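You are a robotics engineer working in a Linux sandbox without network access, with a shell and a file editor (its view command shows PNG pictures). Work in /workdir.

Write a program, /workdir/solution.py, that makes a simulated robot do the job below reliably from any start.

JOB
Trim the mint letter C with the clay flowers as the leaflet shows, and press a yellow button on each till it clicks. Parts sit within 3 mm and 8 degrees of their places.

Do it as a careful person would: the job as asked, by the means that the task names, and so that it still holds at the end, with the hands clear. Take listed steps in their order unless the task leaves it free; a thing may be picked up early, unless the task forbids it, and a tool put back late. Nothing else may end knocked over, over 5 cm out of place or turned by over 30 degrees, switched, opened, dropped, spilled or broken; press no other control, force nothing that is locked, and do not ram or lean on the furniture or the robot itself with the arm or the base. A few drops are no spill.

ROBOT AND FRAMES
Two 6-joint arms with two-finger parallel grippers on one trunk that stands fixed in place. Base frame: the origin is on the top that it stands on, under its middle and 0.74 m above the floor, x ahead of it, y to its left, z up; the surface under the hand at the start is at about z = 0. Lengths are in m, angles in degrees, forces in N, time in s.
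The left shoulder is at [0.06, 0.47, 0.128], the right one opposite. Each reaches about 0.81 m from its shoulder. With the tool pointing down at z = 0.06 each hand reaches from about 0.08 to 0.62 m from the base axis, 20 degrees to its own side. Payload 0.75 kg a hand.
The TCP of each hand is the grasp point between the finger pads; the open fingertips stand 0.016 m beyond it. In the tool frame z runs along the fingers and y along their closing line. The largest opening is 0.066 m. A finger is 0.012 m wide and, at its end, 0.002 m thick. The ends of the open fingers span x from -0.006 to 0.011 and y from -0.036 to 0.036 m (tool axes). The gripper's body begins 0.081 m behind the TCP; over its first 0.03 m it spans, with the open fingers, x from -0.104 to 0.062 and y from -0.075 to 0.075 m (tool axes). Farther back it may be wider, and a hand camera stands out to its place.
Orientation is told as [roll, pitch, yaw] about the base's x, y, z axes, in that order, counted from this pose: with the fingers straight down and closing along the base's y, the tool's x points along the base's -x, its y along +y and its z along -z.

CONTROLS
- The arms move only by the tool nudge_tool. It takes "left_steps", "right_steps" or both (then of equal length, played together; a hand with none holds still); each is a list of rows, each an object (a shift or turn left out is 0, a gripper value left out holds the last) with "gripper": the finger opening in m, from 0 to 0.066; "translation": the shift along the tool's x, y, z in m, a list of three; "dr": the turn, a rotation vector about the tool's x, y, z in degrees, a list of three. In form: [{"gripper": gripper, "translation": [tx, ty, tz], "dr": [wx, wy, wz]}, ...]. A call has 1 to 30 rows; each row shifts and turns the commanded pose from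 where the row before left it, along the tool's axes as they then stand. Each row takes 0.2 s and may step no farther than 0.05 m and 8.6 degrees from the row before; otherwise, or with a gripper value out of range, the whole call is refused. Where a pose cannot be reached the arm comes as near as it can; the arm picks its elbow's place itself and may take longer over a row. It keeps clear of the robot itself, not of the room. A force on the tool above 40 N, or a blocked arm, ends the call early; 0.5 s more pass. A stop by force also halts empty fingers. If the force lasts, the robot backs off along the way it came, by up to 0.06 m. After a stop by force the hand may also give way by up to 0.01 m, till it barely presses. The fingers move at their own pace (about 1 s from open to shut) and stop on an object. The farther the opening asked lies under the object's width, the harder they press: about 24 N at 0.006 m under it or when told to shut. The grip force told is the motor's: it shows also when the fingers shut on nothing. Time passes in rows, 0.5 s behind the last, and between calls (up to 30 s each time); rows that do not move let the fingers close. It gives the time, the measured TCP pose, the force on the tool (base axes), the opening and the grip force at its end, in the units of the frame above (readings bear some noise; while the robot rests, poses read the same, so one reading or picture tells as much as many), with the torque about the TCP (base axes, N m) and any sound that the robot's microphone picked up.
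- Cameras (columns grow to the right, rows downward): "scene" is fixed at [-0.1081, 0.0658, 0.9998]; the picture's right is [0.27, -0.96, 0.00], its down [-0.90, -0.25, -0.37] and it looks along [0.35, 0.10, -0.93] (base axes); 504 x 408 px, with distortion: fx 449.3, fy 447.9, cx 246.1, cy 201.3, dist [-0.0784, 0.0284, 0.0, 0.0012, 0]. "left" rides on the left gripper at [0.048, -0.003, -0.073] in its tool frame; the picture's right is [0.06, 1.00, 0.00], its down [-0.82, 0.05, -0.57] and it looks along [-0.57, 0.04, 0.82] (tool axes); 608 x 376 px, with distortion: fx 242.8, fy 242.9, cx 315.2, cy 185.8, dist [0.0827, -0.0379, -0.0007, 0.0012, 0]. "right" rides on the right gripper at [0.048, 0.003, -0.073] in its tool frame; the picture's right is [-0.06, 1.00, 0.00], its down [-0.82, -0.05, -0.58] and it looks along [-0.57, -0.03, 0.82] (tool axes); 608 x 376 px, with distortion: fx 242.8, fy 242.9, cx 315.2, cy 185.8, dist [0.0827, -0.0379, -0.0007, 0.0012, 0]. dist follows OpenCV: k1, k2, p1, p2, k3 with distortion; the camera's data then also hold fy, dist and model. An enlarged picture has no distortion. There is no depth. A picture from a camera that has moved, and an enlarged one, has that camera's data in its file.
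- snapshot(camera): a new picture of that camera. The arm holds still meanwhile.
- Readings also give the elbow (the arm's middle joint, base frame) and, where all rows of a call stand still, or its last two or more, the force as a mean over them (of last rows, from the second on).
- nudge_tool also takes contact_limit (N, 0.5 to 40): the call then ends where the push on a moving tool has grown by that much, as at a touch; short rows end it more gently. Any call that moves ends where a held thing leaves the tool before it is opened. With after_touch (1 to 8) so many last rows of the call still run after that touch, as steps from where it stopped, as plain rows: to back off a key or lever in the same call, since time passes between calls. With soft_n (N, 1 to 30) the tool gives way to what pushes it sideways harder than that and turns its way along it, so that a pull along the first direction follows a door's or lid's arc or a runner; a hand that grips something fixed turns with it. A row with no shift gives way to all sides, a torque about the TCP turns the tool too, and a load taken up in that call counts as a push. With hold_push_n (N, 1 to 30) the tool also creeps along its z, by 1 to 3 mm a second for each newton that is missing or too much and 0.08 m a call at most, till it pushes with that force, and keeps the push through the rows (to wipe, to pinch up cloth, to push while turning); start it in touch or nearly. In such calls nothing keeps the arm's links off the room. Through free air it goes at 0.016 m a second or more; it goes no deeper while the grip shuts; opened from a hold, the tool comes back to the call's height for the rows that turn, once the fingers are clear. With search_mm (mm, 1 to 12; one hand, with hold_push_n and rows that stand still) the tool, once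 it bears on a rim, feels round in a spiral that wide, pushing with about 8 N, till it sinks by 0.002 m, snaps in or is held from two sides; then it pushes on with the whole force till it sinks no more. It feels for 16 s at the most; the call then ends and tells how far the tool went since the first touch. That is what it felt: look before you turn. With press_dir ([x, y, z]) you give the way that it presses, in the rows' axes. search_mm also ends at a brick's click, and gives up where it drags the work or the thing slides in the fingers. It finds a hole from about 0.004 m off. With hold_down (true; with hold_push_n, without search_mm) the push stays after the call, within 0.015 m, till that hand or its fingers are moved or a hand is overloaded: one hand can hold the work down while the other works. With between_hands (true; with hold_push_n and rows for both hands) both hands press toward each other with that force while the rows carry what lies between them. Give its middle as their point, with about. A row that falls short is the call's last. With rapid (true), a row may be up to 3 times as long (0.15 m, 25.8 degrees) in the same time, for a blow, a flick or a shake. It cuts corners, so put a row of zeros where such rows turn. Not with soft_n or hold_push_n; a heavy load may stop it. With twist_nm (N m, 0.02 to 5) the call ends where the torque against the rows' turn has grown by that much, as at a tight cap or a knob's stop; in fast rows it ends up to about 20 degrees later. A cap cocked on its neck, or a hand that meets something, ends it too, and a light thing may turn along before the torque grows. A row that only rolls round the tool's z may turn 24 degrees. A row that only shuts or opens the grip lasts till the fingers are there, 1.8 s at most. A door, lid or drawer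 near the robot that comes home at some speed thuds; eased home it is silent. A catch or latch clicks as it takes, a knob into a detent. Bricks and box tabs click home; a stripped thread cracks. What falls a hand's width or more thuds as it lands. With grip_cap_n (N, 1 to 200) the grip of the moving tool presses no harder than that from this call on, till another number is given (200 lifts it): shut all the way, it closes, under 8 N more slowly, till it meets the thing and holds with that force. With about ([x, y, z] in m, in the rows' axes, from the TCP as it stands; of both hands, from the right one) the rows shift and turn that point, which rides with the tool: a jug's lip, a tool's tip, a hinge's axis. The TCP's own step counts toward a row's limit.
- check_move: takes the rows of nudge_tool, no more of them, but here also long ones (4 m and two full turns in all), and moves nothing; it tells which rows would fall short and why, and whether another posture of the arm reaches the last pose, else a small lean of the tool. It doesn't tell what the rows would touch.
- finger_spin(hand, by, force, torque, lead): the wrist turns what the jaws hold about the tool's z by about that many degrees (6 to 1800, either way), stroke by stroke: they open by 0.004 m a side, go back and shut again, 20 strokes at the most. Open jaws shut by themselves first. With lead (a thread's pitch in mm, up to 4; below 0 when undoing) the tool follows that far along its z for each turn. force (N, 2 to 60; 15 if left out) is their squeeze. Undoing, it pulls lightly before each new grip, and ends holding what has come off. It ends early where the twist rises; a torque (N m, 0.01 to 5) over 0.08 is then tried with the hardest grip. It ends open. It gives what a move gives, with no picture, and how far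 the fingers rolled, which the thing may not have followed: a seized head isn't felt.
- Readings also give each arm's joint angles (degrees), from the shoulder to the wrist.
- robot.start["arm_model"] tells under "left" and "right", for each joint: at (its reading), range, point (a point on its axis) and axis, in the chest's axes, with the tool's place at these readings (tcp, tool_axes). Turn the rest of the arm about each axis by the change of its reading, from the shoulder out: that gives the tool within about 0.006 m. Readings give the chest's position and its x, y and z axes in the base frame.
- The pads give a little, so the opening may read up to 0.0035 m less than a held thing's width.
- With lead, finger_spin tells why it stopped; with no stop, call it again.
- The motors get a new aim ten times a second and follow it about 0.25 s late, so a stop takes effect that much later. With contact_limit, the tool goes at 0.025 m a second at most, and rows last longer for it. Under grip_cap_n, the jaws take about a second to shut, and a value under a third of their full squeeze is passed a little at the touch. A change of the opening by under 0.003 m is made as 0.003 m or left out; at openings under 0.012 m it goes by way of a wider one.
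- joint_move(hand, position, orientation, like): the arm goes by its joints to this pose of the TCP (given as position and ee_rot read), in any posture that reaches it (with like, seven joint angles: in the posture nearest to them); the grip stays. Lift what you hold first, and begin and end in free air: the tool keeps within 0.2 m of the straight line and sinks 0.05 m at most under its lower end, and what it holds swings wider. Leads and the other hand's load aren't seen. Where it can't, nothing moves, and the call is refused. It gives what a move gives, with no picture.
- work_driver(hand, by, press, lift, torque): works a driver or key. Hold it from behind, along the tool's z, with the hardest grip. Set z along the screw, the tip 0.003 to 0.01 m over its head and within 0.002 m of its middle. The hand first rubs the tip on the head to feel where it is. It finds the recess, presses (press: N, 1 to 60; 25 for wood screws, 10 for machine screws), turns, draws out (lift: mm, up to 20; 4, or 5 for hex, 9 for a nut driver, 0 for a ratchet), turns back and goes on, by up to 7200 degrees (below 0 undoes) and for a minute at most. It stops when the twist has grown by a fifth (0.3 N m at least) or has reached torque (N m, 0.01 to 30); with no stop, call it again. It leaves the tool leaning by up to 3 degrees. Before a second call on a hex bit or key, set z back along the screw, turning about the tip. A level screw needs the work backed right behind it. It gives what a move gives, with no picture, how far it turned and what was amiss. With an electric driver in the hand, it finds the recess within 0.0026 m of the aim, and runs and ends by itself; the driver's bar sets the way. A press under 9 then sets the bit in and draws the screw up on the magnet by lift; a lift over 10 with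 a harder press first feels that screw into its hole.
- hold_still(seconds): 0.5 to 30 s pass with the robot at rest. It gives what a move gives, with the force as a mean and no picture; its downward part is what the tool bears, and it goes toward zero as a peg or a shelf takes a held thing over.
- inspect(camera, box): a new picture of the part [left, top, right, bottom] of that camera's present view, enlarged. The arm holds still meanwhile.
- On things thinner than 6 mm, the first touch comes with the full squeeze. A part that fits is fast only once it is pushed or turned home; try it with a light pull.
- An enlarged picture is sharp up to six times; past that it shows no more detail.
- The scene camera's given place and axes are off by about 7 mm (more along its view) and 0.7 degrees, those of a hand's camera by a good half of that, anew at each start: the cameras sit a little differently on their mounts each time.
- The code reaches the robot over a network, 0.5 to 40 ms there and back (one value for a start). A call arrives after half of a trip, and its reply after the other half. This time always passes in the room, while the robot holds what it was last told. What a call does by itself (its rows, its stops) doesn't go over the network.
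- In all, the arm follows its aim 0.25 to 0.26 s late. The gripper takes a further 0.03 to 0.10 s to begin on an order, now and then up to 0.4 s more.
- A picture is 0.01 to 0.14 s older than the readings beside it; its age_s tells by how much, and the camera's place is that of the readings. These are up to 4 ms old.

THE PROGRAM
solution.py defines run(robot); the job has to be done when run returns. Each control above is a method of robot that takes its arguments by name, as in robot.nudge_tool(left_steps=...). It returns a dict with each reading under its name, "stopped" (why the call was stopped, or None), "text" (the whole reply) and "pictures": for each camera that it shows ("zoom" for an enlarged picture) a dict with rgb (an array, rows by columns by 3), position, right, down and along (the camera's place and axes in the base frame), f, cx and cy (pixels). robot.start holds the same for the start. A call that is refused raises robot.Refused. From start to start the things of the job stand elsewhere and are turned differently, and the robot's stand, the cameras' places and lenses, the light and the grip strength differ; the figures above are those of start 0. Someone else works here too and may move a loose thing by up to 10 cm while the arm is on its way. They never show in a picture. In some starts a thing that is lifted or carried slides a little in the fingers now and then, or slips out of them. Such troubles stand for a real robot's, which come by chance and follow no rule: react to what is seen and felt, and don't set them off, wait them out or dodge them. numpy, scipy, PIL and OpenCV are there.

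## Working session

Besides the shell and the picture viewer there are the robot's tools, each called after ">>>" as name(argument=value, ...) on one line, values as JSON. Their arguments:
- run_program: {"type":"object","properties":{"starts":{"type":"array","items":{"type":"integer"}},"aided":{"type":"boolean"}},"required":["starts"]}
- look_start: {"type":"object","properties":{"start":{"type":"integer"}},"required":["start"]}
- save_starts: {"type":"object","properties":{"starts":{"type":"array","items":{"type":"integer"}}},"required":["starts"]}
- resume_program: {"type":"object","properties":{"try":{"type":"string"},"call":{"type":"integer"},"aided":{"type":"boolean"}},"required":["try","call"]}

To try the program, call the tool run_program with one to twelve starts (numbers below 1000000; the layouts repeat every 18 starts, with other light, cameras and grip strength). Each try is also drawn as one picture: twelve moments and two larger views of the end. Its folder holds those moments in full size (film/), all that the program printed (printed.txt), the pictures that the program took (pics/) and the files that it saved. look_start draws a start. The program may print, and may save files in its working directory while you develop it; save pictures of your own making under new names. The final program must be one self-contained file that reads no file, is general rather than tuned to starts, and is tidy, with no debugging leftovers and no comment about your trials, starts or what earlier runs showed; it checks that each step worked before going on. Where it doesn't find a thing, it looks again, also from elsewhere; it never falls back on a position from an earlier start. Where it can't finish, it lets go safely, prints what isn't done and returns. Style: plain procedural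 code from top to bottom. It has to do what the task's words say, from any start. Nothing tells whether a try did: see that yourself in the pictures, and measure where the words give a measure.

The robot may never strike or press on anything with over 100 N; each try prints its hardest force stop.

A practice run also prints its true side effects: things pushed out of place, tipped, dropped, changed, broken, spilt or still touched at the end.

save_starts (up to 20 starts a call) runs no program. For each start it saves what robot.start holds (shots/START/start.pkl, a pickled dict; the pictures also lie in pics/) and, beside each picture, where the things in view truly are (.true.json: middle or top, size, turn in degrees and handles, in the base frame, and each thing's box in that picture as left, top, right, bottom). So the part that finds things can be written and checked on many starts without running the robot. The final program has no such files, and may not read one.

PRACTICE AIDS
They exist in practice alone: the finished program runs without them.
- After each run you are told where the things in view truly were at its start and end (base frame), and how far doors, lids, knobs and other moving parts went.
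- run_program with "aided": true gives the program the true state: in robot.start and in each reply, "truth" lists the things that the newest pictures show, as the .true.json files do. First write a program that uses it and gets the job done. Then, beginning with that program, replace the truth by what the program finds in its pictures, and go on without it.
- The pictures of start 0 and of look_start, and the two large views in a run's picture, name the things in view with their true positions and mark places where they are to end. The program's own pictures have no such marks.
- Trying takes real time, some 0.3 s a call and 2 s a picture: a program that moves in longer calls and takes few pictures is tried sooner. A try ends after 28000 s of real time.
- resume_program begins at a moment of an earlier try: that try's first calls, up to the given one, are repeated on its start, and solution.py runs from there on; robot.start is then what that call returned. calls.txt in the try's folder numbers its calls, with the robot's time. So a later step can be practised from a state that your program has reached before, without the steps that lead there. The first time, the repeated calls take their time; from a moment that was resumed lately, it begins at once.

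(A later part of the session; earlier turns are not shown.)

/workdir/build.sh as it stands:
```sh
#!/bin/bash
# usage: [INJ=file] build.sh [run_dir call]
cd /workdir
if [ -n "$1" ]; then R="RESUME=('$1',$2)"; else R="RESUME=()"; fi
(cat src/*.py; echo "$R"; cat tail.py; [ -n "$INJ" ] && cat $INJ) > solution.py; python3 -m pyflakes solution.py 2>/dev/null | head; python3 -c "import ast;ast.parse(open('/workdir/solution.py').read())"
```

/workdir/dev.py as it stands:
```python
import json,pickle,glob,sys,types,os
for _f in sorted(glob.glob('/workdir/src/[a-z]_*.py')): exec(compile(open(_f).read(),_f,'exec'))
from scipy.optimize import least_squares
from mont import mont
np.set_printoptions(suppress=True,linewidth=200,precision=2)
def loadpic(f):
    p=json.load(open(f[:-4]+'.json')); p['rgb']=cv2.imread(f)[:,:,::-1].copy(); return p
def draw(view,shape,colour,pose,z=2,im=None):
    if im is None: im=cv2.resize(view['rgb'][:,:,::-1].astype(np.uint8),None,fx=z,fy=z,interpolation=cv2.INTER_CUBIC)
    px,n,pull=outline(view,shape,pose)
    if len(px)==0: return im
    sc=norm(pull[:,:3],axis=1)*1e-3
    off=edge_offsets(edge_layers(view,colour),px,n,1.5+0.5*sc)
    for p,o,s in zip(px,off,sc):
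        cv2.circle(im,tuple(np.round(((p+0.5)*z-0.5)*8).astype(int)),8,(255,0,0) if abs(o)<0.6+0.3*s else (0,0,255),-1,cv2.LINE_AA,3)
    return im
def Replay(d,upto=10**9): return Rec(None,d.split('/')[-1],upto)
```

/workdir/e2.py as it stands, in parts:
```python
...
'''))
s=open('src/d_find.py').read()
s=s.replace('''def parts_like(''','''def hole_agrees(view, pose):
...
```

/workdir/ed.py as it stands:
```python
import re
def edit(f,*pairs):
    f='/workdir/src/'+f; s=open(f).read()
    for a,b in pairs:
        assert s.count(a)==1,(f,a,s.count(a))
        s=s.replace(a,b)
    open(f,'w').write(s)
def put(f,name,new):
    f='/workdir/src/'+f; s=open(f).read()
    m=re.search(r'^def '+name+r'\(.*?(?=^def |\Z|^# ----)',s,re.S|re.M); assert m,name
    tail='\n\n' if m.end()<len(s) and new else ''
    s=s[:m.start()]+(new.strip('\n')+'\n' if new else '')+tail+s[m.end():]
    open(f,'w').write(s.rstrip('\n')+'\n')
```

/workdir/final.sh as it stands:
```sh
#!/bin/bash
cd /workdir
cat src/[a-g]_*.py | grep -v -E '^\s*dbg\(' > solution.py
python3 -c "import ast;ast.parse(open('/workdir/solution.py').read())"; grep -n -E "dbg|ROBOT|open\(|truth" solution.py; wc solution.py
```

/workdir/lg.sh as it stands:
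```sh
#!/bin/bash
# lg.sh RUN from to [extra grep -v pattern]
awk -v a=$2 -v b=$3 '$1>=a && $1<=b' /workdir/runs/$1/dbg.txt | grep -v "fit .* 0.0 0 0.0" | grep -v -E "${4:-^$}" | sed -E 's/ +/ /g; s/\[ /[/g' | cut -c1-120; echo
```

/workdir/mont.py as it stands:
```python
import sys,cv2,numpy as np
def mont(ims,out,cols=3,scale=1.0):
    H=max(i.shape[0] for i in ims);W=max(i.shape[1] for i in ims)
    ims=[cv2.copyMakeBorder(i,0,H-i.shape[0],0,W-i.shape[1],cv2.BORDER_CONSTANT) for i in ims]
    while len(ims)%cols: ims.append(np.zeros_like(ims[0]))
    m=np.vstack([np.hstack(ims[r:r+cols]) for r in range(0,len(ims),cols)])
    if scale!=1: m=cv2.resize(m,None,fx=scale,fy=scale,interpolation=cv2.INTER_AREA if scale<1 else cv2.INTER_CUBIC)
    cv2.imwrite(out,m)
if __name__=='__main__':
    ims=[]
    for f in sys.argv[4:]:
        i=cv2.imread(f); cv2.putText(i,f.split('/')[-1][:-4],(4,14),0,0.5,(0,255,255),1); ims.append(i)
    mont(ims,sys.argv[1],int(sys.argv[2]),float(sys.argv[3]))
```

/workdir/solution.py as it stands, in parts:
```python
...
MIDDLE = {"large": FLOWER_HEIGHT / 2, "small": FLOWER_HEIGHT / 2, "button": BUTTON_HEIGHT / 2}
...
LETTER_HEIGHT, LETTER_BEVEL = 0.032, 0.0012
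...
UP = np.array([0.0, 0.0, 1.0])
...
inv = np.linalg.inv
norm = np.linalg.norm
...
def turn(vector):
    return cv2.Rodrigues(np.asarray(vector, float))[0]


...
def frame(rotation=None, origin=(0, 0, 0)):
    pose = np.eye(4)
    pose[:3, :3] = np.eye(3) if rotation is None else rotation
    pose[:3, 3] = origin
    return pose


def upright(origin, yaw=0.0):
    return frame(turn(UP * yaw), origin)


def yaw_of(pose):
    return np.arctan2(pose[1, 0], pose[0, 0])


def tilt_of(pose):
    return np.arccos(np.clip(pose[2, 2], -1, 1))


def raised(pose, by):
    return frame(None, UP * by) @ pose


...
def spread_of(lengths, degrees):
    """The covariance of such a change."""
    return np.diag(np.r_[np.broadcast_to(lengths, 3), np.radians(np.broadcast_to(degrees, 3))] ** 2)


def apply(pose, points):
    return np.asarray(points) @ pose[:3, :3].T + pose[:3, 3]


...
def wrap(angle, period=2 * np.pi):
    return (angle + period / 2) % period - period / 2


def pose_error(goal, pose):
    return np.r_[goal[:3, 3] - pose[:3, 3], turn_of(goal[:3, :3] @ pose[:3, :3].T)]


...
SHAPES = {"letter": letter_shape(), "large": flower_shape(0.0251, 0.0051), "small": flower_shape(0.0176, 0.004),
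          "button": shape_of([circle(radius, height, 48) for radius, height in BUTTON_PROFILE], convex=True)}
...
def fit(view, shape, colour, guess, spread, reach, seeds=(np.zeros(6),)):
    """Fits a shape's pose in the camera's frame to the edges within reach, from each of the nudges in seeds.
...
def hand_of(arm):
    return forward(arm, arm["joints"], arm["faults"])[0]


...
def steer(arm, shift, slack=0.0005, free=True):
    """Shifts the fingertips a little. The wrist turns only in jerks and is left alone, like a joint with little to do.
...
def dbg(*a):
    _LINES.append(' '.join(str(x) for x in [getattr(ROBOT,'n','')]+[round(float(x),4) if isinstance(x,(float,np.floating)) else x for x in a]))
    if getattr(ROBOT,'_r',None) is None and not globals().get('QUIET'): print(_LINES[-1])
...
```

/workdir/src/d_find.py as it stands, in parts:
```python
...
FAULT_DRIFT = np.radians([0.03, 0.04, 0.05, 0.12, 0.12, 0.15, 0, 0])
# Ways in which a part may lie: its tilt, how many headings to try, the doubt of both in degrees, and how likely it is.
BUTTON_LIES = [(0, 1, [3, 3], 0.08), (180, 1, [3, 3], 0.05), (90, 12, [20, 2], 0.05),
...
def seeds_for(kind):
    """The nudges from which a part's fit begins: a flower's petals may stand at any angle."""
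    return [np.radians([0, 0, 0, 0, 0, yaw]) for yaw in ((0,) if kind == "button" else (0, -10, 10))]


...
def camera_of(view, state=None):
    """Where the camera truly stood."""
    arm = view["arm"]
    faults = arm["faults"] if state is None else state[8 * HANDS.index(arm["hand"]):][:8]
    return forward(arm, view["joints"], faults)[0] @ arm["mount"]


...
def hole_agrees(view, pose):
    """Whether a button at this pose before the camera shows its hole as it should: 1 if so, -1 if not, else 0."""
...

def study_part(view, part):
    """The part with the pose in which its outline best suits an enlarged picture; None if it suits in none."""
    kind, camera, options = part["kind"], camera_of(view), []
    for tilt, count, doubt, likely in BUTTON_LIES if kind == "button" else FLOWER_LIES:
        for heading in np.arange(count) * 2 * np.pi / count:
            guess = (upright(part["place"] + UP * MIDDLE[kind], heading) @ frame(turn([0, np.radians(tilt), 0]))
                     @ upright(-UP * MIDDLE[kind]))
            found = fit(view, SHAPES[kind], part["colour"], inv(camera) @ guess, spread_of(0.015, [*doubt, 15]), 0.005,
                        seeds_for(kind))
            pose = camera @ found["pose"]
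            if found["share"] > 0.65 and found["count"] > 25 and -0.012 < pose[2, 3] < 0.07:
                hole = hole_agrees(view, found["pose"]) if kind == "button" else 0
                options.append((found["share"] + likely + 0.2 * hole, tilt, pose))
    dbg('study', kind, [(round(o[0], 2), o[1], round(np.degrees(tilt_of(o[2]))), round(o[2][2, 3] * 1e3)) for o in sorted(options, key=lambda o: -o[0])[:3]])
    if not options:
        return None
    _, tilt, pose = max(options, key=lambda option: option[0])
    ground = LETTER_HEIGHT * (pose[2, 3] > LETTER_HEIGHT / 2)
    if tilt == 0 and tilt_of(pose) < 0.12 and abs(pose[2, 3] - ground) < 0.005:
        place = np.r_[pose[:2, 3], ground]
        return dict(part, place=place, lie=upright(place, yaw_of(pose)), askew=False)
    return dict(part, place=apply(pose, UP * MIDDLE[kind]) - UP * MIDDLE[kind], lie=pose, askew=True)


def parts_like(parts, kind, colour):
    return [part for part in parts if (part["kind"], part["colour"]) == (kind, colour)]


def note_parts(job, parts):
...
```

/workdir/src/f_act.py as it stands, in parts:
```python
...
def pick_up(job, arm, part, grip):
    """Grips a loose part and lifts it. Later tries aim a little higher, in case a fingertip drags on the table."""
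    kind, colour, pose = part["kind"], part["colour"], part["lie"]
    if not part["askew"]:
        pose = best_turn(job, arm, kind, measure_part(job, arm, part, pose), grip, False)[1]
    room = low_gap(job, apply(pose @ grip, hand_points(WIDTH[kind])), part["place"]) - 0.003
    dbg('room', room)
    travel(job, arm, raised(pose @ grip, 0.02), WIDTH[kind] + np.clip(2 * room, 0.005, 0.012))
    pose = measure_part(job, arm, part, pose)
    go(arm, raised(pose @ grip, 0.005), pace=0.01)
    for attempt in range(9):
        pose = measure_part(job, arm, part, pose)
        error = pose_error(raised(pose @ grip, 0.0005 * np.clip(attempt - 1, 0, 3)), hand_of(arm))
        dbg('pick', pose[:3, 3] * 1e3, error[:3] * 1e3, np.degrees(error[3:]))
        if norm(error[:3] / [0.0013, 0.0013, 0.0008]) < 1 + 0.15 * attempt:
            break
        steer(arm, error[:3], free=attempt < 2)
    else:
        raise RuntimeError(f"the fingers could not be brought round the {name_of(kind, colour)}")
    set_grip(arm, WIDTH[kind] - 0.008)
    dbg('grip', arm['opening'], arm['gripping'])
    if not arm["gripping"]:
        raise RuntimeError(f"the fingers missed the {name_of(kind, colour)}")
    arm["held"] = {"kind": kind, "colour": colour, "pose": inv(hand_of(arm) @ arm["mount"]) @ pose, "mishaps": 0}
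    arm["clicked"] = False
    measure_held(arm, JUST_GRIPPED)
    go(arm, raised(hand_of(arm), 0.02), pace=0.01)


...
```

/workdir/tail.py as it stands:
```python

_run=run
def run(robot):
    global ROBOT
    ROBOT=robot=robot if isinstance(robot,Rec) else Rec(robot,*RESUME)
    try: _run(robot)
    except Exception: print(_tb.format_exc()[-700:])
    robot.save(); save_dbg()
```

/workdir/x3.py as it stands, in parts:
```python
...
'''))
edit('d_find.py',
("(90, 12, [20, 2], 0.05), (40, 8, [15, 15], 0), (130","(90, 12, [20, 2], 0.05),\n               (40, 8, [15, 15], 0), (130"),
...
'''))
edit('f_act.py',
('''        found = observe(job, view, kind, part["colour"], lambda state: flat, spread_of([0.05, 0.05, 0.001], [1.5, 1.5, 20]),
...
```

```bash
cd /workdir && ./lg.sh 024_start45 100 175 "fit|short|held" | grep -E "miss|MISHAP|steer|offset" | awk '{print}' | sed -n '8,62p'; ./lg.sh 024_start46 441 452 "short"
```

```text
109 steer [-0.66 0.63 -1.56] [0. 0. 0.16]
112 offset [-0.34 1.05 18.04] [0.55 0.01 -0.31]
112 miss 3 [-0.53 1.39] 2.0
112 steer [0.68 -1.67 2.46] [0. 0. -0.35]
115 offset [0.65 -0.14 18.97] [0.2 -0.23 -0.32]
115 miss 4 [0.41 0.3 ] 3.0
115 steer [-0.48 0.89 -7.97] [0. 0.79 0. ]
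118 offset [0.67 -0.19 15.1 ] [0.37 -0.16 -0.58]
118 steer [-0.29 0.53 -4.5 ] [0. 0.44 0. ]
121 offset [0.62 -0.58 14.37] [0.31 -0.23 -0.6 ]
121 steer [0. 0. 6.63] [0. -0.78 0.21]
124 offset [1. -1.33 23.28] [-0.39 -0.33 -0.59]
124 miss 0 [0.54 -1.96] 7.3
124 steer [-0.7 2.25 -2.78] [-0.05 0. 0.47]
127 offset [0.8 1.99 18.82] [0.21 -0.74 -0.51]
127 miss 1 [0.57 0.92] 2.8
127 steer [-0.47 -1.11 1.68] [0.09 0. -0.14]
130 offset [1.19 -1.81 22.36] [-0.51 -0.67 -0.36]
130 miss 2 [0.78 -2.53] 6.4
130 steer [-0.88 2.72 -1.86] [-0.05 0. 0.62]
133 offset [0.13 0.96 17.96] [-0.18 -0.97 -0.51]
133 miss 3 [-0.05 -0.21] 2.0
133 steer [-0.43 0.79 -6.96] [0. 0.69 0. ]
136 offset [-0.6 -0.03 15. ] [-0.19 -0.9 -0.74]
136 steer [-0.29 0.53 -4.5 ] [0. 0.45 0. ]
139 offset [-0.52 -0.79 14.88] [-0.28 -0.9 -0.62]
139 steer [0. 0. 6.12] [0. -0.72 0.19]
142 offset [-0.13 -1.36 24.04] [-1.17 -1.42 -0.54]
142 miss 0 [-0.64 1.07] 8.0
142 steer [0.45 -0.71 -3.54] [0. 0.53 -0.29]
145 offset [0.2 -1.87 21.25] [-1.09 -1.4 -0.74]
145 miss 1 [-0.17 0.3 ] 5.3
145 steer [-0.6 1.11 -10.25] [0. 1.01 0. ]
148 offset [0.48 -2.87 16.14] [-1.05 -1.07 -0.83]
148 steer [-0.32 0.59 -5.14] [0. 0.51 0. ]
151 offset [0.89 -3.99 16.12] [-1.42 -1.34 -0.74]
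151 steer [0. 0. 4.88] [0. -0.57 0.15]
152 MISHAP the part did not go onto its peg
157 offset [-0.57 -0.57 38.05] [-0. 0.12 0.03]
157 miss 0 [-1.6 1.33] 22.0
160 offset [1.8 -1.75 26.13] [-0.57 0.13 0.02]
160 miss 1 [1.19 -0.64] 10.1
160 steer [-1.5 1.2 -5.63] [0.07 0.39 0.25]
163 offset [0.62 -0.35 21. ] [-0.11 0.42 -0.13]
163 miss 2 [0.26 0.3 ] 5.0
163 steer [-0.59 1.08 -10. ] [0. 0.99 0. ]
166 offset [0.41 0.41 10.99] [0.85 0.67 -0.35]
166 steer [-0.21 -0.2 -6. ] [0. 0.73 -0.22]
169 offset [0.8 0.05 5.07] [1.23 1.01 -0.58]
169 steer [-0.4 -0.03 -4.57] [0.04 0.53 -0.13]
172 offset [0.6 0.16 0.8 ] [1.6 1.16 -0.72]
441 sits (0, 'button', 'yellow') 1.0 56 [-0.11 0.54 -0.33] [0.49 0.5 -3.39]
441 PLAN (3, 'button', 'yellow') [73. -67. 0.] right 24.0 None
445 fit large 1.0 19 1.9
446 study button [(np.float64(1.06), 0, 15, 4), (np.float64(1.0), 40, 1, -1), (np.float64(1.0), 40, 13, 3)]
446 round [('button', 'yellow', [78.0, -63.0, 3.0], True)]
446 RIGHT 15 [78. -63. 3.] right -24
446 room 0.0249
450 fit button 1.0 56 18.7
452 fit button 1.0 56 2.2
452 pick [76.91 -64.2 -1.07] [-0.29 1.14 -5.95] [-2.84 -3.29 -0.04]
452 steer [-0.29 1.14 -5.95] [0.06 1.19 -0.53]
```

```bash
cd /workdir && cat w3.py | head -50; cat rp.py
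```

```text
import pickle,cv2,numpy as np,time
exec(open('/workdir/dev.py').read())
QUIET=True
for d in ('019_start0','019_start2','019_start17'):
    log=load_log('runs/'+d); job=new_job(type('R',(),{'start':with_rgb(log[0][2])}))
    for s in pickle.load(open(f'runs/{d}/notes.pkl','rb')):
        t=s['truth']; v=view_of(with_rgb(log[s['n']][2])['pictures']['zoom']); log[s['n']][2]['pictures']['zoom'].pop('rgb')
        camera_of=lambda v,st=None:s['camera']
        c=np.array(t['centre'])
        cols=['yellow'] if s['kind']=='button' else ['white','pink','purple']
        def sc(col):
            m=shows(v,col)&(v['rgb'].max(2)>(150 if col=='white' else 60)); h,w=m.shape; m[:,:w//4]=0; m[:,3*w//4:]=0; return m
        col=max(cols,key=lambda c:sc(c).sum()); ys,xs=np.nonzero(sc(col)); px=np.array([np.median(xs),np.median(ys)])
        ray=s['camera'][:3,:3]@np.r_[(px-v['centre'])/v['focus'],1]; eye=s['camera'][:3,3]; h=0.032 if c[2]>0.03 else 0
        p=eye+ray*(h+0.005-eye[2])/ray[2]; p[2]=h
        t0=time.time(); o=study_part(v,dict(kind=s['kind'],colour=col,place=p))
        out=[];
        for sc_,pose,tilt,share in o:
            if all(pose[:3,2]@q[:3,2]<0.95 for q in out) and len(out)<3:
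                out.append(pose); 
                if len(out)==1: print(f"{d[9:]}:{s['n']} {s['kind'][0]} t{t['tilt']} z{c[2]*1e3:.0f} {time.time()-t0:.1f}s",end='')
                print(f" | {sc_:.2f} {share:.2f} t{np.degrees(tilt_of(pose)):.0f} z{apply(pose,UP*MIDDLE[s['kind']])[2]*1e3:.1f}",end='')
        print('' if o else f"{d[9:]}:{s['n']} {col} none")
import resource; resource.setrlimit(resource.RLIMIT_DATA,(1700<<20,1700<<20))
# replay a run with its own solution.py up to a call; leaves JOB and the last views
import sys,pickle,glob,os,types,json
from scipy.optimize import least_squares
from mont import mont
def replay(d,upto,hook=None):
    src=open(f'/workdir/runs/{d}/solution.py').read().split('\nRESUME=')[0]
    G={'QUIET':True}; exec(compile(src,d,'exec'),G)
    R=G['ROBOT']=G['Rec'](None,d,upto); nj=G['new_job']; lk=G['look']; G['VIEWS']={}
    def new_job(r): G['JOB']=nj(r); return G['JOB']
    def look(*a,**k): v=lk(*a,**k); G['VIEWS'][R.n]=v; G['VIEWS'].pop(R.n-30,None); [G['VIEWS'].pop(k) for k in list(G['VIEWS']) if k<R.n-30]; [p.pop('rgb',None) for p in R.log[-1][2]['pictures'].values()]; return v
    G['new_job']=new_job; G['look']=look; G['print']=lambda *a:None
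    if hook: hook(G)
    try: G['run'](R)
    except G['Done'] as e: pass
    G['print']=print
    return G
```

```bash
cd /workdir && cat > x4.py <<'EOF'
from ed import *
import re
s=open('src/d_find.py').read()
a=s.index('# Ways in which a part may lie'); b=s.index('\n\ndef new_job')
s=s[:a]+'''# Ways in which a part may lie: its tilt, how many headings to try, and the doubt of both in degrees.
BUTTON_LIES = [(0, 1, [3, 3]), (180, 1, [3, 3]), (90, 12, [20, 2]), (40, 8, [15, 15]), (130, 8, [15, 15])]
FLOWER_LIES = [(0, 1, [3, 3]), (20, 8, [12, 12]), (45, 8, [15, 15]), (75, 10, [15, 15])]
'''+s[b:]
open('src/d_find.py','w').write(s)
put('d_find.py','study_part','''
def study_part(view, part):
    """The part with the pose in which its outline best suits an enlarged picture; None if it suits in none.

    Poses in which it rests by itself count for more.
    """
    kind, camera, options = part["kind"], camera_of(view), []
    for tilt, count, doubt in BUTTON_LIES if kind == "button" else FLOWER_LIES:
        for heading in np.arange(count) * 2 * np.pi / count:
            guess = (upright(part["place"] + UP * MIDDLE[kind], heading) @ frame(turn([0, np.radians(tilt), 0]))
                     @ upright(-UP * MIDDLE[kind]))
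            found = fit(view, SHAPES[kind], part["colour"], inv(camera) @ guess, spread_of(0.015, [*doubt, 15]), 0.005,
                        seeds_for(kind))
            pose = camera @ found["pose"]
            if found["share"] > 0.65 and found["count"] > 25 and -0.012 < pose[2, 3] < 0.07:
                hole = hole_agrees(view, found["pose"]) if kind == "button" else 0
                resting = 0.05 * (abs(wrap(tilt_of(pose), np.pi / 2)) < 0.12) + 0.03 * (tilt_of(pose) < 0.12)
                options.append((found["share"] + resting + 0.2 * hole, pose))
    dbg('study', kind, [(round(float(o[0]), 2), round(np.degrees(tilt_of(o[1]))), round(o[1][2, 3] * 1e3)) for o in sorted(options, key=lambda o: -o[0])[:3]])
    if not options:
        return None
    pose = max(options, key=lambda option: option[0])[1]
    ground = LETTER_HEIGHT * (pose[2, 3] > LETTER_HEIGHT / 2)
    if tilt_of(pose) < 0.12 and abs(pose[2, 3] - ground) < 0.005:
        place = np.r_[pose[:2, 3], ground]
        return dict(part, place=place, lie=upright(place, yaw_of(pose)), askew=False)
    return dict(part, place=apply(pose, UP * MIDDLE[kind]) - UP * MIDDLE[kind], lie=pose, askew=True)
''')
edit('f_act.py',
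('''        error = pose_error(raised(pose @ grip, 0.0005 * np.clip(attempt - 1, 0, 3)), hand_of(arm))
        dbg('pick', pose[:3, 3] * 1e3, error[:3] * 1e3, np.degrees(error[3:]))
        if norm(error[:3] / [0.0013, 0.0013, 0.0008]) < 1 + 0.15 * attempt:
            break
        steer(arm, error[:3], free=attempt < 2)
''','''        error, higher = pose_error(pose @ grip, hand_of(arm))[:3], UP * 0.0005 * np.clip(attempt - 1, 0, 3)
        dbg('pick', pose[:3, 3] * 1e3, error * 1e3, np.degrees(pose_error(pose @ grip, hand_of(arm))[3:]))
        if norm((error - np.clip(error, -higher, 0)) / [0.0013, 0.0013, 0.0008]) < 1 + 0.15 * attempt:
            break
        steer(arm, error + higher, free=attempt < 2 or error[2] > 0)
'''))
EOF
python3 x4.py; cat > x5.py <<'EOF'
import resource; resource.setrlimit(resource.RLIMIT_DATA,(1700<<20,1700<<20))
import sys,re,numpy as np
d=sys.argv[1]
full=open(f'/workdir/runs/{d}/solution.py').read()
G={'QUIET':True}; exec(compile(full,d,'exec'),G)
N={'QUIET':True}; exec(''.join(open(f'src/{f}.py').read() for f in ('a_geo','b_see','c_arm','d_find')),N); N['dbg']=lambda *a:None
R=G['ROBOT']=G['Rec'](None,d,int(sys.argv[2])); lk=G['look']; sp=G['study_part']; cnt=[0,0]
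def look(*a,**k): v=lk(*a,**k); [p.pop('rgb',None) for p in R.log[-1][2]['pictures'].values()]; return v
def study(view,part):
    o=sp(view,part); n=N['study_part'](view,part); cnt[0]+=1
    f=lambda p:None if p is None else (round(np.degrees(G['tilt_of'](p['lie']))),p['askew'])
    t=min([t for t in R.truth or [] if 'flower' in t['name']],key=lambda t:np.linalg.norm((np.array(t['centre'])-part['place'])[:2]),default=None)
    tt=t and t['tilt']; 
    if (o is None)!=(n is None) or (o and (abs(f(o)[0]-f(n)[0])>5 or f(o)[1]!=f(n)[1])): print(d,R.n,part['kind'],'old',f(o),'new',f(n),'true',tt); cnt[1]+=1
    return o
G['look']=look; G['study_part']=study; G['print']=lambda *a:None
try: G['run'](R)
except G['Done']: pass
print(d,R.n,cnt)
EOF
(timeout 550 python3 x5.py 022_start9 2000; timeout 200 python3 x5.py 024_start46 470) & (timeout 550 python3 x5.py 022_start2 2000); wait
```

```text
022_start2 298 small old (2, True) new (0, False) true 0
022_start2 1029 [40, 1]
022_start9 1127 [44, 0]
024_start46 446 button old (15, True) new (0, False) true None
024_start46 470 [11, 1]
```

```bash
cd /workdir && ./final.sh && awk 'length>120' solution.py; ./build.sh
```

```text
 1469  8733 69224 solution.py
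```

>>> run_program(starts=[48,49,50,51,52,53,58,61,63,64,65,55])

```text
start 48: the program ran to its end; ended at 719 s after 569 calls; force stops 0; side effects: none; picture: runs/025_start48/film.png
truly, at the start (base frame, m): pegged cee letter middle [0.309, -0.029, 0.024], turned 15.0 degrees; large clay flower middle [0.273, -0.248, 0.005], turned 6.0 degrees; small clay flower middle [0.159, 0.255, 0.005], turned 4.0 degrees; large clay flower middle [0.305, 0.311, 0.005], turned 136.0 degrees; small clay flower middle [0.292, -0.316, 0.005], turned 110.0 degrees; large clay flower middle [0.148, -0.157, 0.005], turned -67.0 degrees; small clay flower middle [0.407, 0.233, 0.005], turned -165.0 degrees; flower button middle [0.338, 0.121, 0.007], turned 140.0 degrees; flower button middle [0.126, 0.066, 0.007], turned -72.0 degrees; flower button middle [0.238, 0.122, 0.007], turned 46.0 degrees; flower button middle [0.44, 0.022, 0.007], turned 141.0 degrees; flower button middle [0.408, -0.219, 0.007], turned -127.0 degrees; flower button middle [0.053, -0.151, 0.007], turned 67.0 degrees; leaflet middle [0.583, 0.027, 0.133], turned -92.0 degrees
truly, at the end (base frame, m): pegged cee letter middle [0.308, -0.025, 0.024], turned 15.0 degrees; large clay flower middle [0.336, 0.038, 0.036], turned -14.0 degrees; small clay flower middle [0.284, 0.04, 0.036], turned 165.0 degrees; large clay flower middle [0.261, -0.009, 0.036], turned -44.0 degrees; small clay flower middle [0.276, -0.062, 0.036], turned -74.0 degrees; large clay flower middle [0.321, -0.093, 0.036], turned 136.0 degrees; small clay flower middle [0.365, -0.065, 0.036], turned 166.0 degrees; flower button middle [0.284, 0.04, 0.047], turned -172.0 degrees; flower button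 middle [0.261, -0.009, 0.047], turned 18.0 degrees; flower button middle [0.337, 0.039, 0.047], turned -72.0 degrees; flower button middle [0.276, -0.063, 0.047], turned 130.0 degrees; flower button middle [0.321, -0.093, 0.047], turned 68.0 degrees; flower button middle [0.365, -0.064, 0.047], turned -21.0 degrees

start 49: the program ran to its end; ended at 795 s after 632 calls; force stops 0; side effects: none; picture: runs/025_start49/film.png
truly, at the start (base frame, m): pegged cee letter middle [0.283, -0.072, 0.024], turned -115.0 degrees; large clay flower middle [0.131, -0.273, 0.005], turned -151.0 degrees; small clay flower middle [0.356, 0.32, 0.005], turned -116.0 degrees; large clay flower middle [0.109, 0.163, 0.005], turned 152.0 degrees; small clay flower middle [0.285, -0.28, 0.005], turned 94.0 degrees; large clay flower middle [0.475, 0.001, 0.005], turned -151.0 degrees; small clay flower middle [0.238, 0.15, 0.005], turned 160.0 degrees; flower button middle [0.493, 0.173, 0.007], turned 20.0 degrees; flower button middle [0.574, 0.204, 0.007], turned 43.0 degrees; flower button middle [0.355, 0.119, 0.007], turned 65.0 degrees; flower button middle [0.506, -0.232, 0.007], turned -88.0 degrees; flower button middle [0.614, -0.304, 0.007], turned 106.0 degrees; flower button middle [0.489, -0.14, 0.007], turned -87.0 degrees; leaflet middle [0.642, -0.044, 0.133], turned -91.0 degrees
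truly, at the end (base frame, m): pegged cee letter middle [0.332, -0.024, 0.024], turned -122.0 degrees; large clay flower middle [0.354, -0.09, 0.036], turned 58.0 degrees; small clay flower middle [0.393, -0.057, 0.036], turned -121.0 degrees; large clay flower middle [0.378, -0.004, 0.036], turned -93.0 degrees; small clay flower middle [0.33, 0.025, 0.036], turned 117.0 degrees; large clay flower middle [0.277, 0.018, 0.036], turned -92.0 degrees; small clay flower middle [0.263, -0.033, 0.036], turned -93.0 degrees; flower button middle [0.277, 0.018, 0.047], turned -14.0 degrees; flower button middle [0.331, 0.025, 0.047], turned 0.0 degrees; flower button middle [0.378, -0.004, 0.047], turned 116.0 degrees; flower button middle [0.394, -0.057, 0.047], turned -1.0 degrees; flower button middle [0.353, -0.091, 0.047], turned 149.0 degrees; flower button middle [0.263, -0.033, 0.047], turned -132.0 degrees
Mishap: the letter is not where it was seen

start 50: the program ran to its end; ended at 698 s after 562 calls; force stops 0; side effects: none; picture: runs/025_start50/film.png
truly, at the start (base frame, m): pegged cee letter middle [0.233, 0.039, 0.024], turned -100.0 degrees; large clay flower middle [0.246, -0.133, 0.005], turned -10.0 degrees; small clay flower middle [0.319, 0.202, 0.005], turned -173.0 degrees; large clay flower middle [0.338, 0.293, 0.005], turned -128.0 degrees; small clay flower middle [0.465, -0.207, 0.005], turned -73.0 degrees; large clay flower middle [0.244, -0.225, 0.005], turned -125.0 degrees; small clay flower middle [0.435, 0.082, 0.005], turned -74.0 degrees; flower button middle [0.227, 0.35, 0.007], turned -84.0 degrees; flower button middle [0.213, 0.249, 0.007], turned 3.0 degrees; flower button middle [0.122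, 0.19, 0.007], turned -81.0 degrees; flower button middle [0.379, 0.013, 0.007], turned 166.0 degrees; flower button middle [0.136, -0.097, 0.007], turned -66.0 degrees; flower button middle [0.312, -0.339, 0.007], turned -175.0 degrees; leaflet middle [0.599, 0.051, 0.133], turned -89.0 degrees
truly, at the end (base frame, m): pegged cee letter middle [0.231, 0.039, 0.024], turned -100.0 degrees; large clay flower middle [0.275, -0.015, 0.036], turned -100.0 degrees; small clay flower middle [0.3, 0.032, 0.036], turned -160.0 degrees; large clay flower middle [0.265, 0.074, 0.036], turned -70.0 degrees; small clay flower middle [0.211, 0.084, 0.036], turned -10.0 degrees; large clay flower middle [0.164, 0.057, 0.036], turned -101.0 degrees; small clay flower middle [0.171, 0.005, 0.036], turned 140.0 degrees; flower button middle [0.211, 0.084, 0.047], turned 96.0 degrees; flower button middle [0.265, 0.074, 0.047], turned 108.0 degrees; flower button middle [0.163, 0.057, 0.047], turned 155.0 degrees; flower button middle [0.3, 0.032, 0.047], turned -116.0 degrees; flower button middle [0.17, 0.005, 0.047], turned 63.0 degrees; flower button middle [0.275, -0.015, 0.047], turned 88.0 degrees

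start 51: the program ran to its end; ended at 647 s after 541 calls; force stops 0; side effects: none; picture: runs/025_start51/film.png
truly, at the start (base frame, m): pegged cee letter middle [0.22, -0.075, 0.024], turned -70.0 degrees; large clay flower middle [0.248, -0.258, 0.005], turned -127.0 degrees; small clay flower middle [0.391, -0.038, 0.005], turned 137.0 degrees; large clay flower middle [0.35, 0.148, 0.005], turned -175.0 degrees; small clay flower middle [0.454, -0.33, 0.005], turned 13.0 degrees; large clay flower middle [0.216, 0.113, 0.005], turned 169.0 degrees; small clay flower middle [0.11, 0.115, 0.005], turned 145.0 degrees; flower button middle [0.33, 0.097, 0.007], turned -87.0 degrees; flower button middle [0.32, 0.213, 0.007], turned 88.0 degrees; flower button middle [0.154, 0.056, 0.007], turned 75.0 degrees; flower button middle [0.32, -0.205, 0.007], turned -86.0 degrees; flower button middle [0.069, -0.204, 0.007], turned -63.0 degrees; flower button middle [0.161, -0.215, 0.007], turned -47.0 degrees; leaflet middle [0.581, 0.042, 0.133], turned -92.0 degrees
truly, at the end (base frame, m): pegged cee letter middle [0.218, -0.077, 0.024], turned -70.0 degrees; large clay flower middle [0.284, -0.1, 0.036], turned 171.0 degrees; small clay flower middle [0.281, -0.048, 0.036], turned 111.0 degrees; large clay flower middle [0.23, -0.029, 0.036], turned 20.0 degrees; small clay flower middle [0.178, -0.049, 0.036], turned 140.0 degrees; large clay flower middle [0.151, -0.096, 0.036], turned 140.0 degrees; small clay flower middle [0.183, -0.138, 0.036], turned -99.0 degrees; flower button middle [0.281, -0.048, 0.047], turned -74.0 degrees; flower button middle [0.23, -0.029, 0.047], turned -144.0 degrees; flower button middle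 [0.178, -0.049, 0.047], turned 119.0 degrees; flower button middle [0.151, -0.096, 0.047], turned 82.0 degrees; flower button middle [0.284, -0.101, 0.047], turned -155.0 degrees; flower button middle [0.184, -0.138, 0.047], turned 110.0 degrees

start 52: the program ran to its end; ended at 766 s after 588 calls; force stops 0; side effects: none; picture: runs/025_start52/film.png
truly, at the start (base frame, m): pegged cee letter middle [0.357, 0.055, 0.024], turned 107.0 degrees; large clay flower middle [0.325, -0.227, 0.005], turned 102.0 degrees; small clay flower middle [0.137, -0.105, 0.005], turned -91.0 degrees; large clay flower middle [0.255, 0.213, 0.005], turned -7.0 degrees; small clay flower middle [0.318, -0.082, 0.005], turned 67.0 degrees; large clay flower middle [0.008, -0.125, 0.005], turned 177.0 degrees; small clay flower middle [0.44, 0.294, 0.005], turned 34.0 degrees; flower button middle [0.173, 0.127, 0.007], turned -67.0 degrees; flower button middle [0.121, -0.053, 0.007], turned -170.0 degrees; flower button middle [0.334, 0.204, 0.007], turned 52.0 degrees; flower button middle [0.14, -0.152, 0.007], turned -21.0 degrees; flower button middle [0.22, -0.241, 0.007], turned 2.0 degrees; flower button middle [0.171, -0.282, 0.007], turned 61.0 degrees; leaflet middle [0.59, 0.02, 0.133], turned -90.0 degrees
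truly, at the end (base frame, m): pegged cee letter middle [0.354, 0.056, 0.024], turned 106.0 degrees; large clay flower middle [0.29, 0.085, 0.036], turned -14.0 degrees; small clay flower middle [0.289, 0.032, 0.036], turned 166.0 degrees; large clay flower middle [0.339, 0.01, 0.036], turned -43.0 degrees; small clay flower middle [0.392, 0.026, 0.036], turned 46.0 degrees; large clay flower middle [0.422, 0.07, 0.036], turned -164.0 degrees; small clay flower middle [0.393, 0.115, 0.036], turned 76.0 degrees; flower button middle [0.29, 0.085, 0.047], turned 156.0 degrees; flower button middle [0.422, 0.07, 0.047], turned -89.0 degrees; flower button middle [0.393, 0.114, 0.047], turned 170.0 degrees; flower button middle [0.289, 0.032, 0.047], turned 125.0 degrees; flower button middle [0.392, 0.025, 0.047], turned -162.0 degrees; flower button middle [0.339, 0.009, 0.047], turned -89.0 degrees

start 53: the program ran to its end; ended at 802 s after 644 calls; force stops 0; side effects: none; picture: runs/025_start53/film.png
truly, at the start (base frame, m): pegged cee letter middle [0.351, -0.089, 0.024], turned -100.0 degrees; large clay flower middle [0.379, -0.427, 0.005], turned 104.0 degrees; small clay flower middle [0.379, 0.163, 0.005], turned -12.0 degrees; large clay flower middle [0.065, 0.122, 0.005], turned -20.0 degrees; small clay flower middle [0.152, -0.105, 0.005], turned 118.0 degrees; large clay flower middle [0.308, -0.3, 0.005], turned -24.0 degrees; small clay flower middle [0.214, 0.242, 0.005], turned 79.0 degrees; flower button middle [0.181, 0.177, 0.007], turned 61.0 degrees; flower button middle [0.222, 0.056, 0.007], turned 118.0 degrees; flower button middle [0.092, -0.033, 0.007], turned -76.0 degrees; flower button middle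 [0.218, -0.231, 0.007], turned -70.0 degrees; flower button middle [0.232, -0.31, 0.007], turned 111.0 degrees; flower button middle [0.183, -0.208, 0.007], turned 9.0 degrees; leaflet middle [0.605, -0.138, 0.133], turned -92.0 degrees
truly, at the end (base frame, m): pegged cee letter middle [0.348, -0.089, 0.024], turned -100.0 degrees; large clay flower middle [0.394, -0.141, 0.036], turned -39.0 degrees; small clay flower middle [0.417, -0.094, 0.036], turned 20.0 degrees; large clay flower middle [0.383, -0.053, 0.036], turned -40.0 degrees; small clay flower middle [0.328, -0.044, 0.036], turned 141.0 degrees; large clay flower middle [0.282, -0.072, 0.036], turned 80.0 degrees; small clay flower middle [0.289, -0.124, 0.036], turned -39.0 degrees; flower button middle [0.328, -0.044, 0.047], turned -132.0 degrees; flower button middle [0.383, -0.053, 0.047], turned 90.0 degrees; flower button middle [0.281, -0.072, 0.047], turned 106.0 degrees; flower button middle [0.288, -0.124, 0.047], turned 79.0 degrees; flower button middle [0.394, -0.142, 0.047], turned 3.0 degrees; flower button middle [0.418, -0.095, 0.047], turned 60.0 degrees

start 58: the program ran to its end; ended at 748 s after 609 calls; force stops 0; side effects: none; picture: runs/025_start58/film.png
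truly, at the start (base frame, m): pegged cee letter middle [0.316, -0.067, 0.024], turned -160.0 degrees; large clay flower middle [0.338, -0.352, 0.005], turned -86.0 degrees; small clay flower middle [0.376, 0.235, 0.005], turned 52.0 degrees; large clay flower middle [0.245, 0.203, 0.005], turned 122.0 degrees; small clay flower middle [0.309, -0.231, 0.005], turned -87.0 degrees; large clay flower middle [0.214, -0.339, 0.005], turned -111.0 degrees; small clay flower middle [0.175, 0.007, 0.005], turned -50.0 degrees; flower button middle [0.432, 0.247, 0.007], turned -20.0 degrees; flower button middle [0.146, 0.056, 0.007], turned -11.0 degrees; flower button middle [0.353, 0.089, 0.007], turned 41.0 degrees; flower button middle [0.217, 0.087, 0.007], turned 84.0 degrees; flower button middle [0.163, -0.213, 0.007], turned 77.0 degrees; flower button middle [0.29, -0.278, 0.007], turned -117.0 degrees; leaflet middle [0.583, -0.102, 0.133], turned -85.0 degrees
truly, at the end (base frame, m): pegged cee letter middle [0.316, -0.07, 0.024], turned -162.0 degrees; large clay flower middle [0.29, -0.134, 0.036], turned 169.0 degrees; small clay flower middle [0.343, -0.133, 0.036], turned -42.0 degrees; large clay flower middle [0.364, -0.084, 0.036], turned 109.0 degrees; small clay flower middle [0.346, -0.031, 0.036], turned -72.0 degrees; large clay flower middle [0.3, -0.003, 0.036], turned -132.0 degrees; small clay flower middle [0.257, -0.033, 0.036], turned 168.0 degrees; flower button middle [0.3, -0.002, 0.047], turned 45.0 degrees; flower button middle [0.363, -0.084, 0.047], turned -102.0 degrees; flower button middle [0.346, -0.031, 0.047], turned 49.0 degrees; flower button middle [0.257, -0.033, 0.047], turned 0.0 degrees; flower button middle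 [0.343, -0.134, 0.047], turned -57.0 degrees; flower button middle [0.29, -0.135, 0.047], turned 103.0 degrees

start 61: the program ran to its end; ended at 707 s after 587 calls; force stops 0; side effects: none; picture: runs/025_start61/film.png
truly, at the start (base frame, m): pegged cee letter middle [0.3, -0.041, 0.024], turned -90.0 degrees; large clay flower middle [0.27, -0.197, 0.005], turned -173.0 degrees; small clay flower middle [0.403, -0.202, 0.005], turned -114.0 degrees; large clay flower middle [0.389, 0.291, 0.005], turned -162.0 degrees; small clay flower middle [0.277, -0.341, 0.005], turned -129.0 degrees; large clay flower middle [0.118, -0.138, 0.005], turned 135.0 degrees; small clay flower middle [0.229, 0.082, 0.005], turned 43.0 degrees; flower button middle [0.459, -0.03, 0.007], turned -147.0 degrees; flower button middle [0.106, 0.19, 0.007], turned -120.0 degrees; flower button middle [0.257, 0.136, 0.007], turned 75.0 degrees; flower button middle [0.097, 0.043, 0.007], turned 40.0 degrees; flower button middle [0.302, -0.43, 0.007], turned -31.0 degrees; flower button middle [0.323, -0.27, 0.007], turned -127.0 degrees; leaflet middle [0.589, -0.118, 0.133], turned -91.0 degrees
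truly, at the end (base frame, m): pegged cee letter middle [0.299, -0.042, 0.024], turned -90.0 degrees; large clay flower middle [0.353, -0.087, 0.036], turned 60.0 degrees; small clay flower middle [0.368, -0.037, 0.036], turned -90.0 degrees; large clay flower middle [0.327, -0.002, 0.036], turned -60.0 degrees; small clay flower middle [0.271, -0.001, 0.036], turned -60.0 degrees; large clay flower middle [0.23, -0.036, 0.036], turned -120.0 degrees; small clay flower middle [0.246, -0.086, 0.036], turned 149.0 degrees; flower button middle [0.369, -0.037, 0.047], turned 165.0 degrees; flower button middle [0.272, -0.001, 0.047], turned 75.0 degrees; flower button middle [0.327, -0.001, 0.047], turned 163.0 degrees; flower button middle [0.23, -0.036, 0.047], turned 140.0 degrees; flower button middle [0.353, -0.087, 0.047], turned -107.0 degrees; flower button middle [0.246, -0.087, 0.047], turned 59.0 degrees

start 63: the program ran to its end; ended at 809 s after 635 calls; force stops 0; side effects: none; picture: runs/025_start63/film.png
truly, at the start (base frame, m): pegged cee letter middle [0.285, -0.106, 0.024], turned -75.0 degrees; large clay flower middle [0.286, -0.329, 0.005], turned 70.0 degrees; small clay flower middle [0.372, 0.126, 0.005], turned -124.0 degrees; large clay flower middle [0.098, 0.131, 0.005], turned 142.0 degrees; small clay flower middle [0.087, -0.104, 0.005], turned 178.0 degrees; large clay flower middle [0.079, -0.217, 0.005], turned 104.0 degrees; small clay flower middle [0.11, 0.309, 0.005], turned 101.0 degrees; flower button middle [0.21, 0.021, 0.007], turned -90.0 degrees; flower button middle [0.202, 0.156, 0.007], turned -134.0 degrees; flower button middle [0.165, -0.236, 0.007], turned 97.0 degrees; flower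 button middle [-0.032, -0.214, 0.007], turned 111.0 degrees; flower button middle [0.12, -0.352, 0.007], turned -4.0 degrees; flower button middle [0.381, 0.017, 0.007], turned 50.0 degrees; leaflet middle [0.534, 0.004, 0.133], turned -93.0 degrees
truly, at the end (base frame, m): pegged cee letter middle [0.284, -0.107, 0.024], turned -73.0 degrees; large clay flower middle [0.349, -0.134, 0.036], turned 47.0 degrees; small clay flower middle [0.349, -0.082, 0.036], turned 46.0 degrees; large clay flower middle [0.299, -0.06, 0.036], turned -103.0 degrees; small clay flower middle [0.246, -0.076, 0.036], turned 17.0 degrees; large clay flower middle [0.217, -0.122, 0.036], turned -163.0 degrees; small clay flower middle [0.246, -0.165, 0.036], turned 167.0 degrees; flower button middle [0.246, -0.076, 0.047], turned 120.0 degrees; flower button middle [0.299, -0.06, 0.047], turned 29.0 degrees; flower button middle [0.349, -0.135, 0.047], turned 38.0 degrees; flower button middle [0.217, -0.122, 0.047], turned -161.0 degrees; flower button middle [0.246, -0.166, 0.047], turned 138.0 degrees; flower button middle [0.349, -0.082, 0.047], turned -4.0 degrees

start 64: the program ran to its end; ended at 768 s after 658 calls; force stops 0; side effects: none; picture: runs/025_start64/film.png
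truly, at the start (base frame, m): pegged cee letter middle [0.28, -0.009, 0.024], turned 120.0 degrees; large clay flower middle [0.283, -0.391, 0.005], turned 92.0 degrees; small clay flower middle [0.152, 0.173, 0.005], turned 41.0 degrees; large clay flower middle [0.373, 0.183, 0.005], turned 18.0 degrees; small clay flower middle [0.49, -0.263, 0.005], turned 126.0 degrees; large clay flower middle [0.137, -0.226, 0.005], turned -147.0 degrees; small clay flower middle [0.245, 0.199, 0.005], turned 105.0 degrees; flower button middle [0.228, 0.137, 0.007], turned 21.0 degrees; flower button middle [0.305, 0.167, 0.007], turned 119.0 degrees; flower button middle [0.073, 0.07, 0.007], turned 121.0 degrees; flower button middle [0.064, -0.276, 0.007], turned -46.0 degrees; flower button middle [0.074, -0.061, 0.007], turned -21.0 degrees; flower button middle [0.069, -0.215, 0.007], turned -165.0 degrees; leaflet middle [0.552, 0.022, 0.133], turned -93.0 degrees
truly, at the end (base frame, m): pegged cee letter middle [0.278, -0.005, 0.024], turned 120.0 degrees; large clay flower middle [0.21, 0.008, 0.036], turned -88.0 degrees; small clay flower middle [0.221, -0.045, 0.036], turned 0.0 degrees; large clay flower middle [0.275, -0.053, 0.036], turned -30.0 degrees; small clay flower middle [0.323, -0.026, 0.036], turned 150.0 degrees; large clay flower middle [0.341, 0.026, 0.036], turned -121.0 degrees; small clay flower middle [0.302, 0.061, 0.036], turned -121.0 degrees; flower button middle [0.341, 0.025, 0.047], turned 86.0 degrees; flower button middle [0.302, 0.061, 0.047], turned -118.0 degrees; flower button middle [0.209, 0.007, 0.047], turned -148.0 degrees; flower button middle [0.274, -0.054, 0.047], turned 133.0 degrees; flower button middle [0.323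, -0.026, 0.047], turned -42.0 degrees; flower button middle [0.221, -0.044, 0.047], turned -38.0 degrees

start 65: the program ran to its end; ended at 803 s after 632 calls; force stops 0; side effects: none; picture: runs/025_start65/film.png
truly, at the start (base frame, m): pegged cee letter middle [0.365, -0.171, 0.024], turned 5.0 degrees; large clay flower middle [0.247, -0.349, 0.005], turned 87.0 degrees; small clay flower middle [0.322, 0.042, 0.005], turned -87.0 degrees; large clay flower middle [0.335, -0.025, 0.005], turned -88.0 degrees; small clay flower middle [0.331, -0.338, 0.005], turned 95.0 degrees; large clay flower middle [0.419, -0.422, 0.005], turned 22.0 degrees; small clay flower middle [0.321, 0.138, 0.005], turned 150.0 degrees; flower button middle [0.208, 0.059, 0.007], turned -68.0 degrees; flower button middle [0.25, -0.149, 0.007], turned 161.0 degrees; flower button middle [0.367, 0.268, 0.007], turned -179.0 degrees; flower button middle [0.217, -0.29, 0.007], turned 74.0 degrees; flower button middle [0.187, -0.076, 0.007], turned -8.0 degrees; flower button middle [0.402, -0.03, 0.007], turned -179.0 degrees; leaflet middle [0.571, -0.043, 0.133], turned -90.0 degrees
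truly, at the end (base frame, m): pegged cee letter middle [0.364, -0.169, 0.024], turned 5.0 degrees; large clay flower middle [0.405, -0.112, 0.036], turned -175.0 degrees; small clay flower middle [0.353, -0.1, 0.036], turned -24.0 degrees; large clay flower middle [0.322, -0.145, 0.036], turned 125.0 degrees; small clay flower middle [0.326, -0.2, 0.036], turned -114.0 degrees; large clay flower middle [0.366, -0.238, 0.036], turned -85.0 degrees; small clay flower middle [0.413, -0.218, 0.036], turned 65.0 degrees; flower button middle [0.353, -0.1, 0.047], turned -49.0 degrees; flower button middle [0.414, -0.218, 0.047], turned 82.0 degrees; flower button middle [0.405, -0.112, 0.047], turned -74.0 degrees; flower button middle [0.365, -0.238, 0.047], turned -54.0 degrees; flower button middle [0.326, -0.2, 0.047], turned 126.0 degrees; flower button middle [0.321, -0.145, 0.047], turned 73.0 degrees

start 55: the program ran to its end; ended at 720 s after 563 calls; force stops 0; side effects: none; picture: runs/025_start55/film.png
truly, at the start (base frame, m): pegged cee letter middle [0.24, -0.087, 0.024], turned -97.0 degrees; large clay flower middle [-0.029, -0.291, 0.005], turned -152.0 degrees; small clay flower middle [0.275, 0.137, 0.005], turned -168.0 degrees; large clay flower middle [0.132, 0.288, 0.005], turned -94.0 degrees; small clay flower middle [0.096, -0.205, 0.005], turned -68.0 degrees; large clay flower middle [0.106, 0.053, 0.005], turned -170.0 degrees; small clay flower middle [0.245, 0.243, 0.005], turned -132.0 degrees; flower button middle [0.209, 0.028, 0.007], turned -98.0 degrees; flower button middle [0.095, -0.128, 0.007], turned 84.0 degrees; flower button middle [0.2, 0.081, 0.007], turned -41.0 degrees; flower button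 middle [0.051, -0.074, 0.007], turned 60.0 degrees; flower button middle [0.058, -0.275, 0.007], turned 83.0 degrees; leaflet middle [0.506, -0.064, 0.133], turned -90.0 degrees
truly, at the end (base frame, m): pegged cee letter middle [0.239, -0.087, 0.024], turned -97.0 degrees; large clay flower middle [0.286, -0.138, 0.036], turned 23.0 degrees; small clay flower middle [0.309, -0.091, 0.036], turned -157.0 degrees; large clay flower middle [0.272, -0.05, 0.036], turned 53.0 degrees; small clay flower middle [0.217, -0.043, 0.036], turned -7.0 degrees; large clay flower middle [0.172, -0.073, 0.036], turned -128.0 degrees; small clay flower middle [0.18, -0.124, 0.036], turned -159.0 degrees; flower button middle [0.171, -0.072, 0.047], turned -6.0 degrees; flower button middle [0.272, -0.05, 0.047], turned 64.0 degrees; flower button middle [0.18, -0.124, 0.047], turned -85.0 degrees; flower button middle [0.217, -0.043, 0.047], turned 39.0 degrees; flower button middle [0.308, -0.09, 0.047], turned -58.0 degrees; flower button middle [0.286, -0.138, 0.047], turned -66.0 degrees
```

```bash
cd /workdir && python3 summ.py $(cd runs; ls -d 025_*) | grep -E "==|<<|S\(|\.{6}|m{9}|F1[7]|F23|RIGHT|M.* M" | cut -c1-160; n=$(grep MISHAP runs/025_start49/dbg.txt | head -1 | cut -d' ' -f1); ./lg.sh 025_start49 $((n-12)) $n "held|fit (large|small)"
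```

```text
== 025_start48
452 p3 bye 440,21 l -32 |..G Mmmm F8! S(492 1.0 -0.76 -1.49 -0.47 |  0.17 -0.16 -0.77)
== 025_start49
40 p4 lpi 481,-5 r -24 |..G <<58 the letter is not where it was seen>> Mmmmm s
434 p2 bye 361,114 l 24 |...G Mmmmmm Mm Mmm F8! s
== 025_start50
== 025_start51
== 025_start52
== 025_start53
== 025_start55
== 025_start58
84 p2 lpu 246,202 l -32 |...G Mmmmmmmmmmm s
395 p3 bye 350,88 l 24 |..G Mmmmm Mmmmmm F8! s
== 025_start61
359 p2 bye 258,132 l 24 |...G Mmm Mmm F8! s
506 p5 bye 317,-276 r 0 |..G Mmmm F8! S(543 1.0  1.54 -0.22 -1.05 | -0.44 -1.09  3.66)
== 025_start63
374 p2 bye 195,153 l 24 |..G Mm Mm Mmm F8! s
434 p3 bye 207,17 r 8 |....G Mmmm F8! S(482 1.0 -0.28 -1.06 -1.4  | -0.18  1.09 -0.05)
521 p4 bye -39,-218 r 0 |..G Mmm F8! S(557 1.0  0.32 -0.91 -1.43 | -0.39 -0.07 -0.59)
557 p0 bye 160,-239 r 0 |..G Mmm F8! S(591 1.0  0.23  0.87 -1.99 |  0.79 -0.73  1.72)
== 025_start64
270 p1 spi 149,169 l -16 |..G Mmmmmmmmmmmm Mmmm Mmmm s s s s s s s
399 p5 bye 302,166 l 8 |..G Mmmmm Mm F8! s
== 025_start65
39 p4 lpi 413,-426 r 0 |...G Mmmmmmmmmm s
526 p3 bye 185,-77 r 0 |...G Mmm F8! S(562 1.0 -0.6  -0.62 -1.67 | -0.09 -0.53  1.83)
46 short right 4 [-0.02 -0.29 0.01 -0.01 0.11 -0.22] [10. 10. 0.] 
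48 short right 4 [-0.02 0.56 -0.28 -0.08 -0.14 -0.01] [-10. -12. -1.] 
49 pick [479.2 -2.2 -0.18] [0.75 0.35 -9.29] [-0.16 0.05 0.07]
49 steer [0.75 0.35 -9.29] [-0.03 1.24 -0.66]
50 short right 4 [-0.03 0.07 -0.19 0.01 -0.1 -0.04] [-0. 0. -0.] 
51 pick [478.96 -2.61 -0.22] [0.74 0.33 0.47] [0.43 -0.47 0.14]
52 grip 0.0464 True
54 short right 4 [-0. -0.2 0.13 -0.1 -0.12 -0.01] [1. 2. -1.] 
55 short right 4 [0.05 0.04 0.06 0.08 -0.12 0.12] [-4. -5. -3.] 
56 short right 15 [0.31 -0.09 -0.1 0.07 -0.01 0.47] [5. 8. -0.] 
58 fit letter 0.06 3 19.4
58 MISHAP the letter is not where it was seen
```

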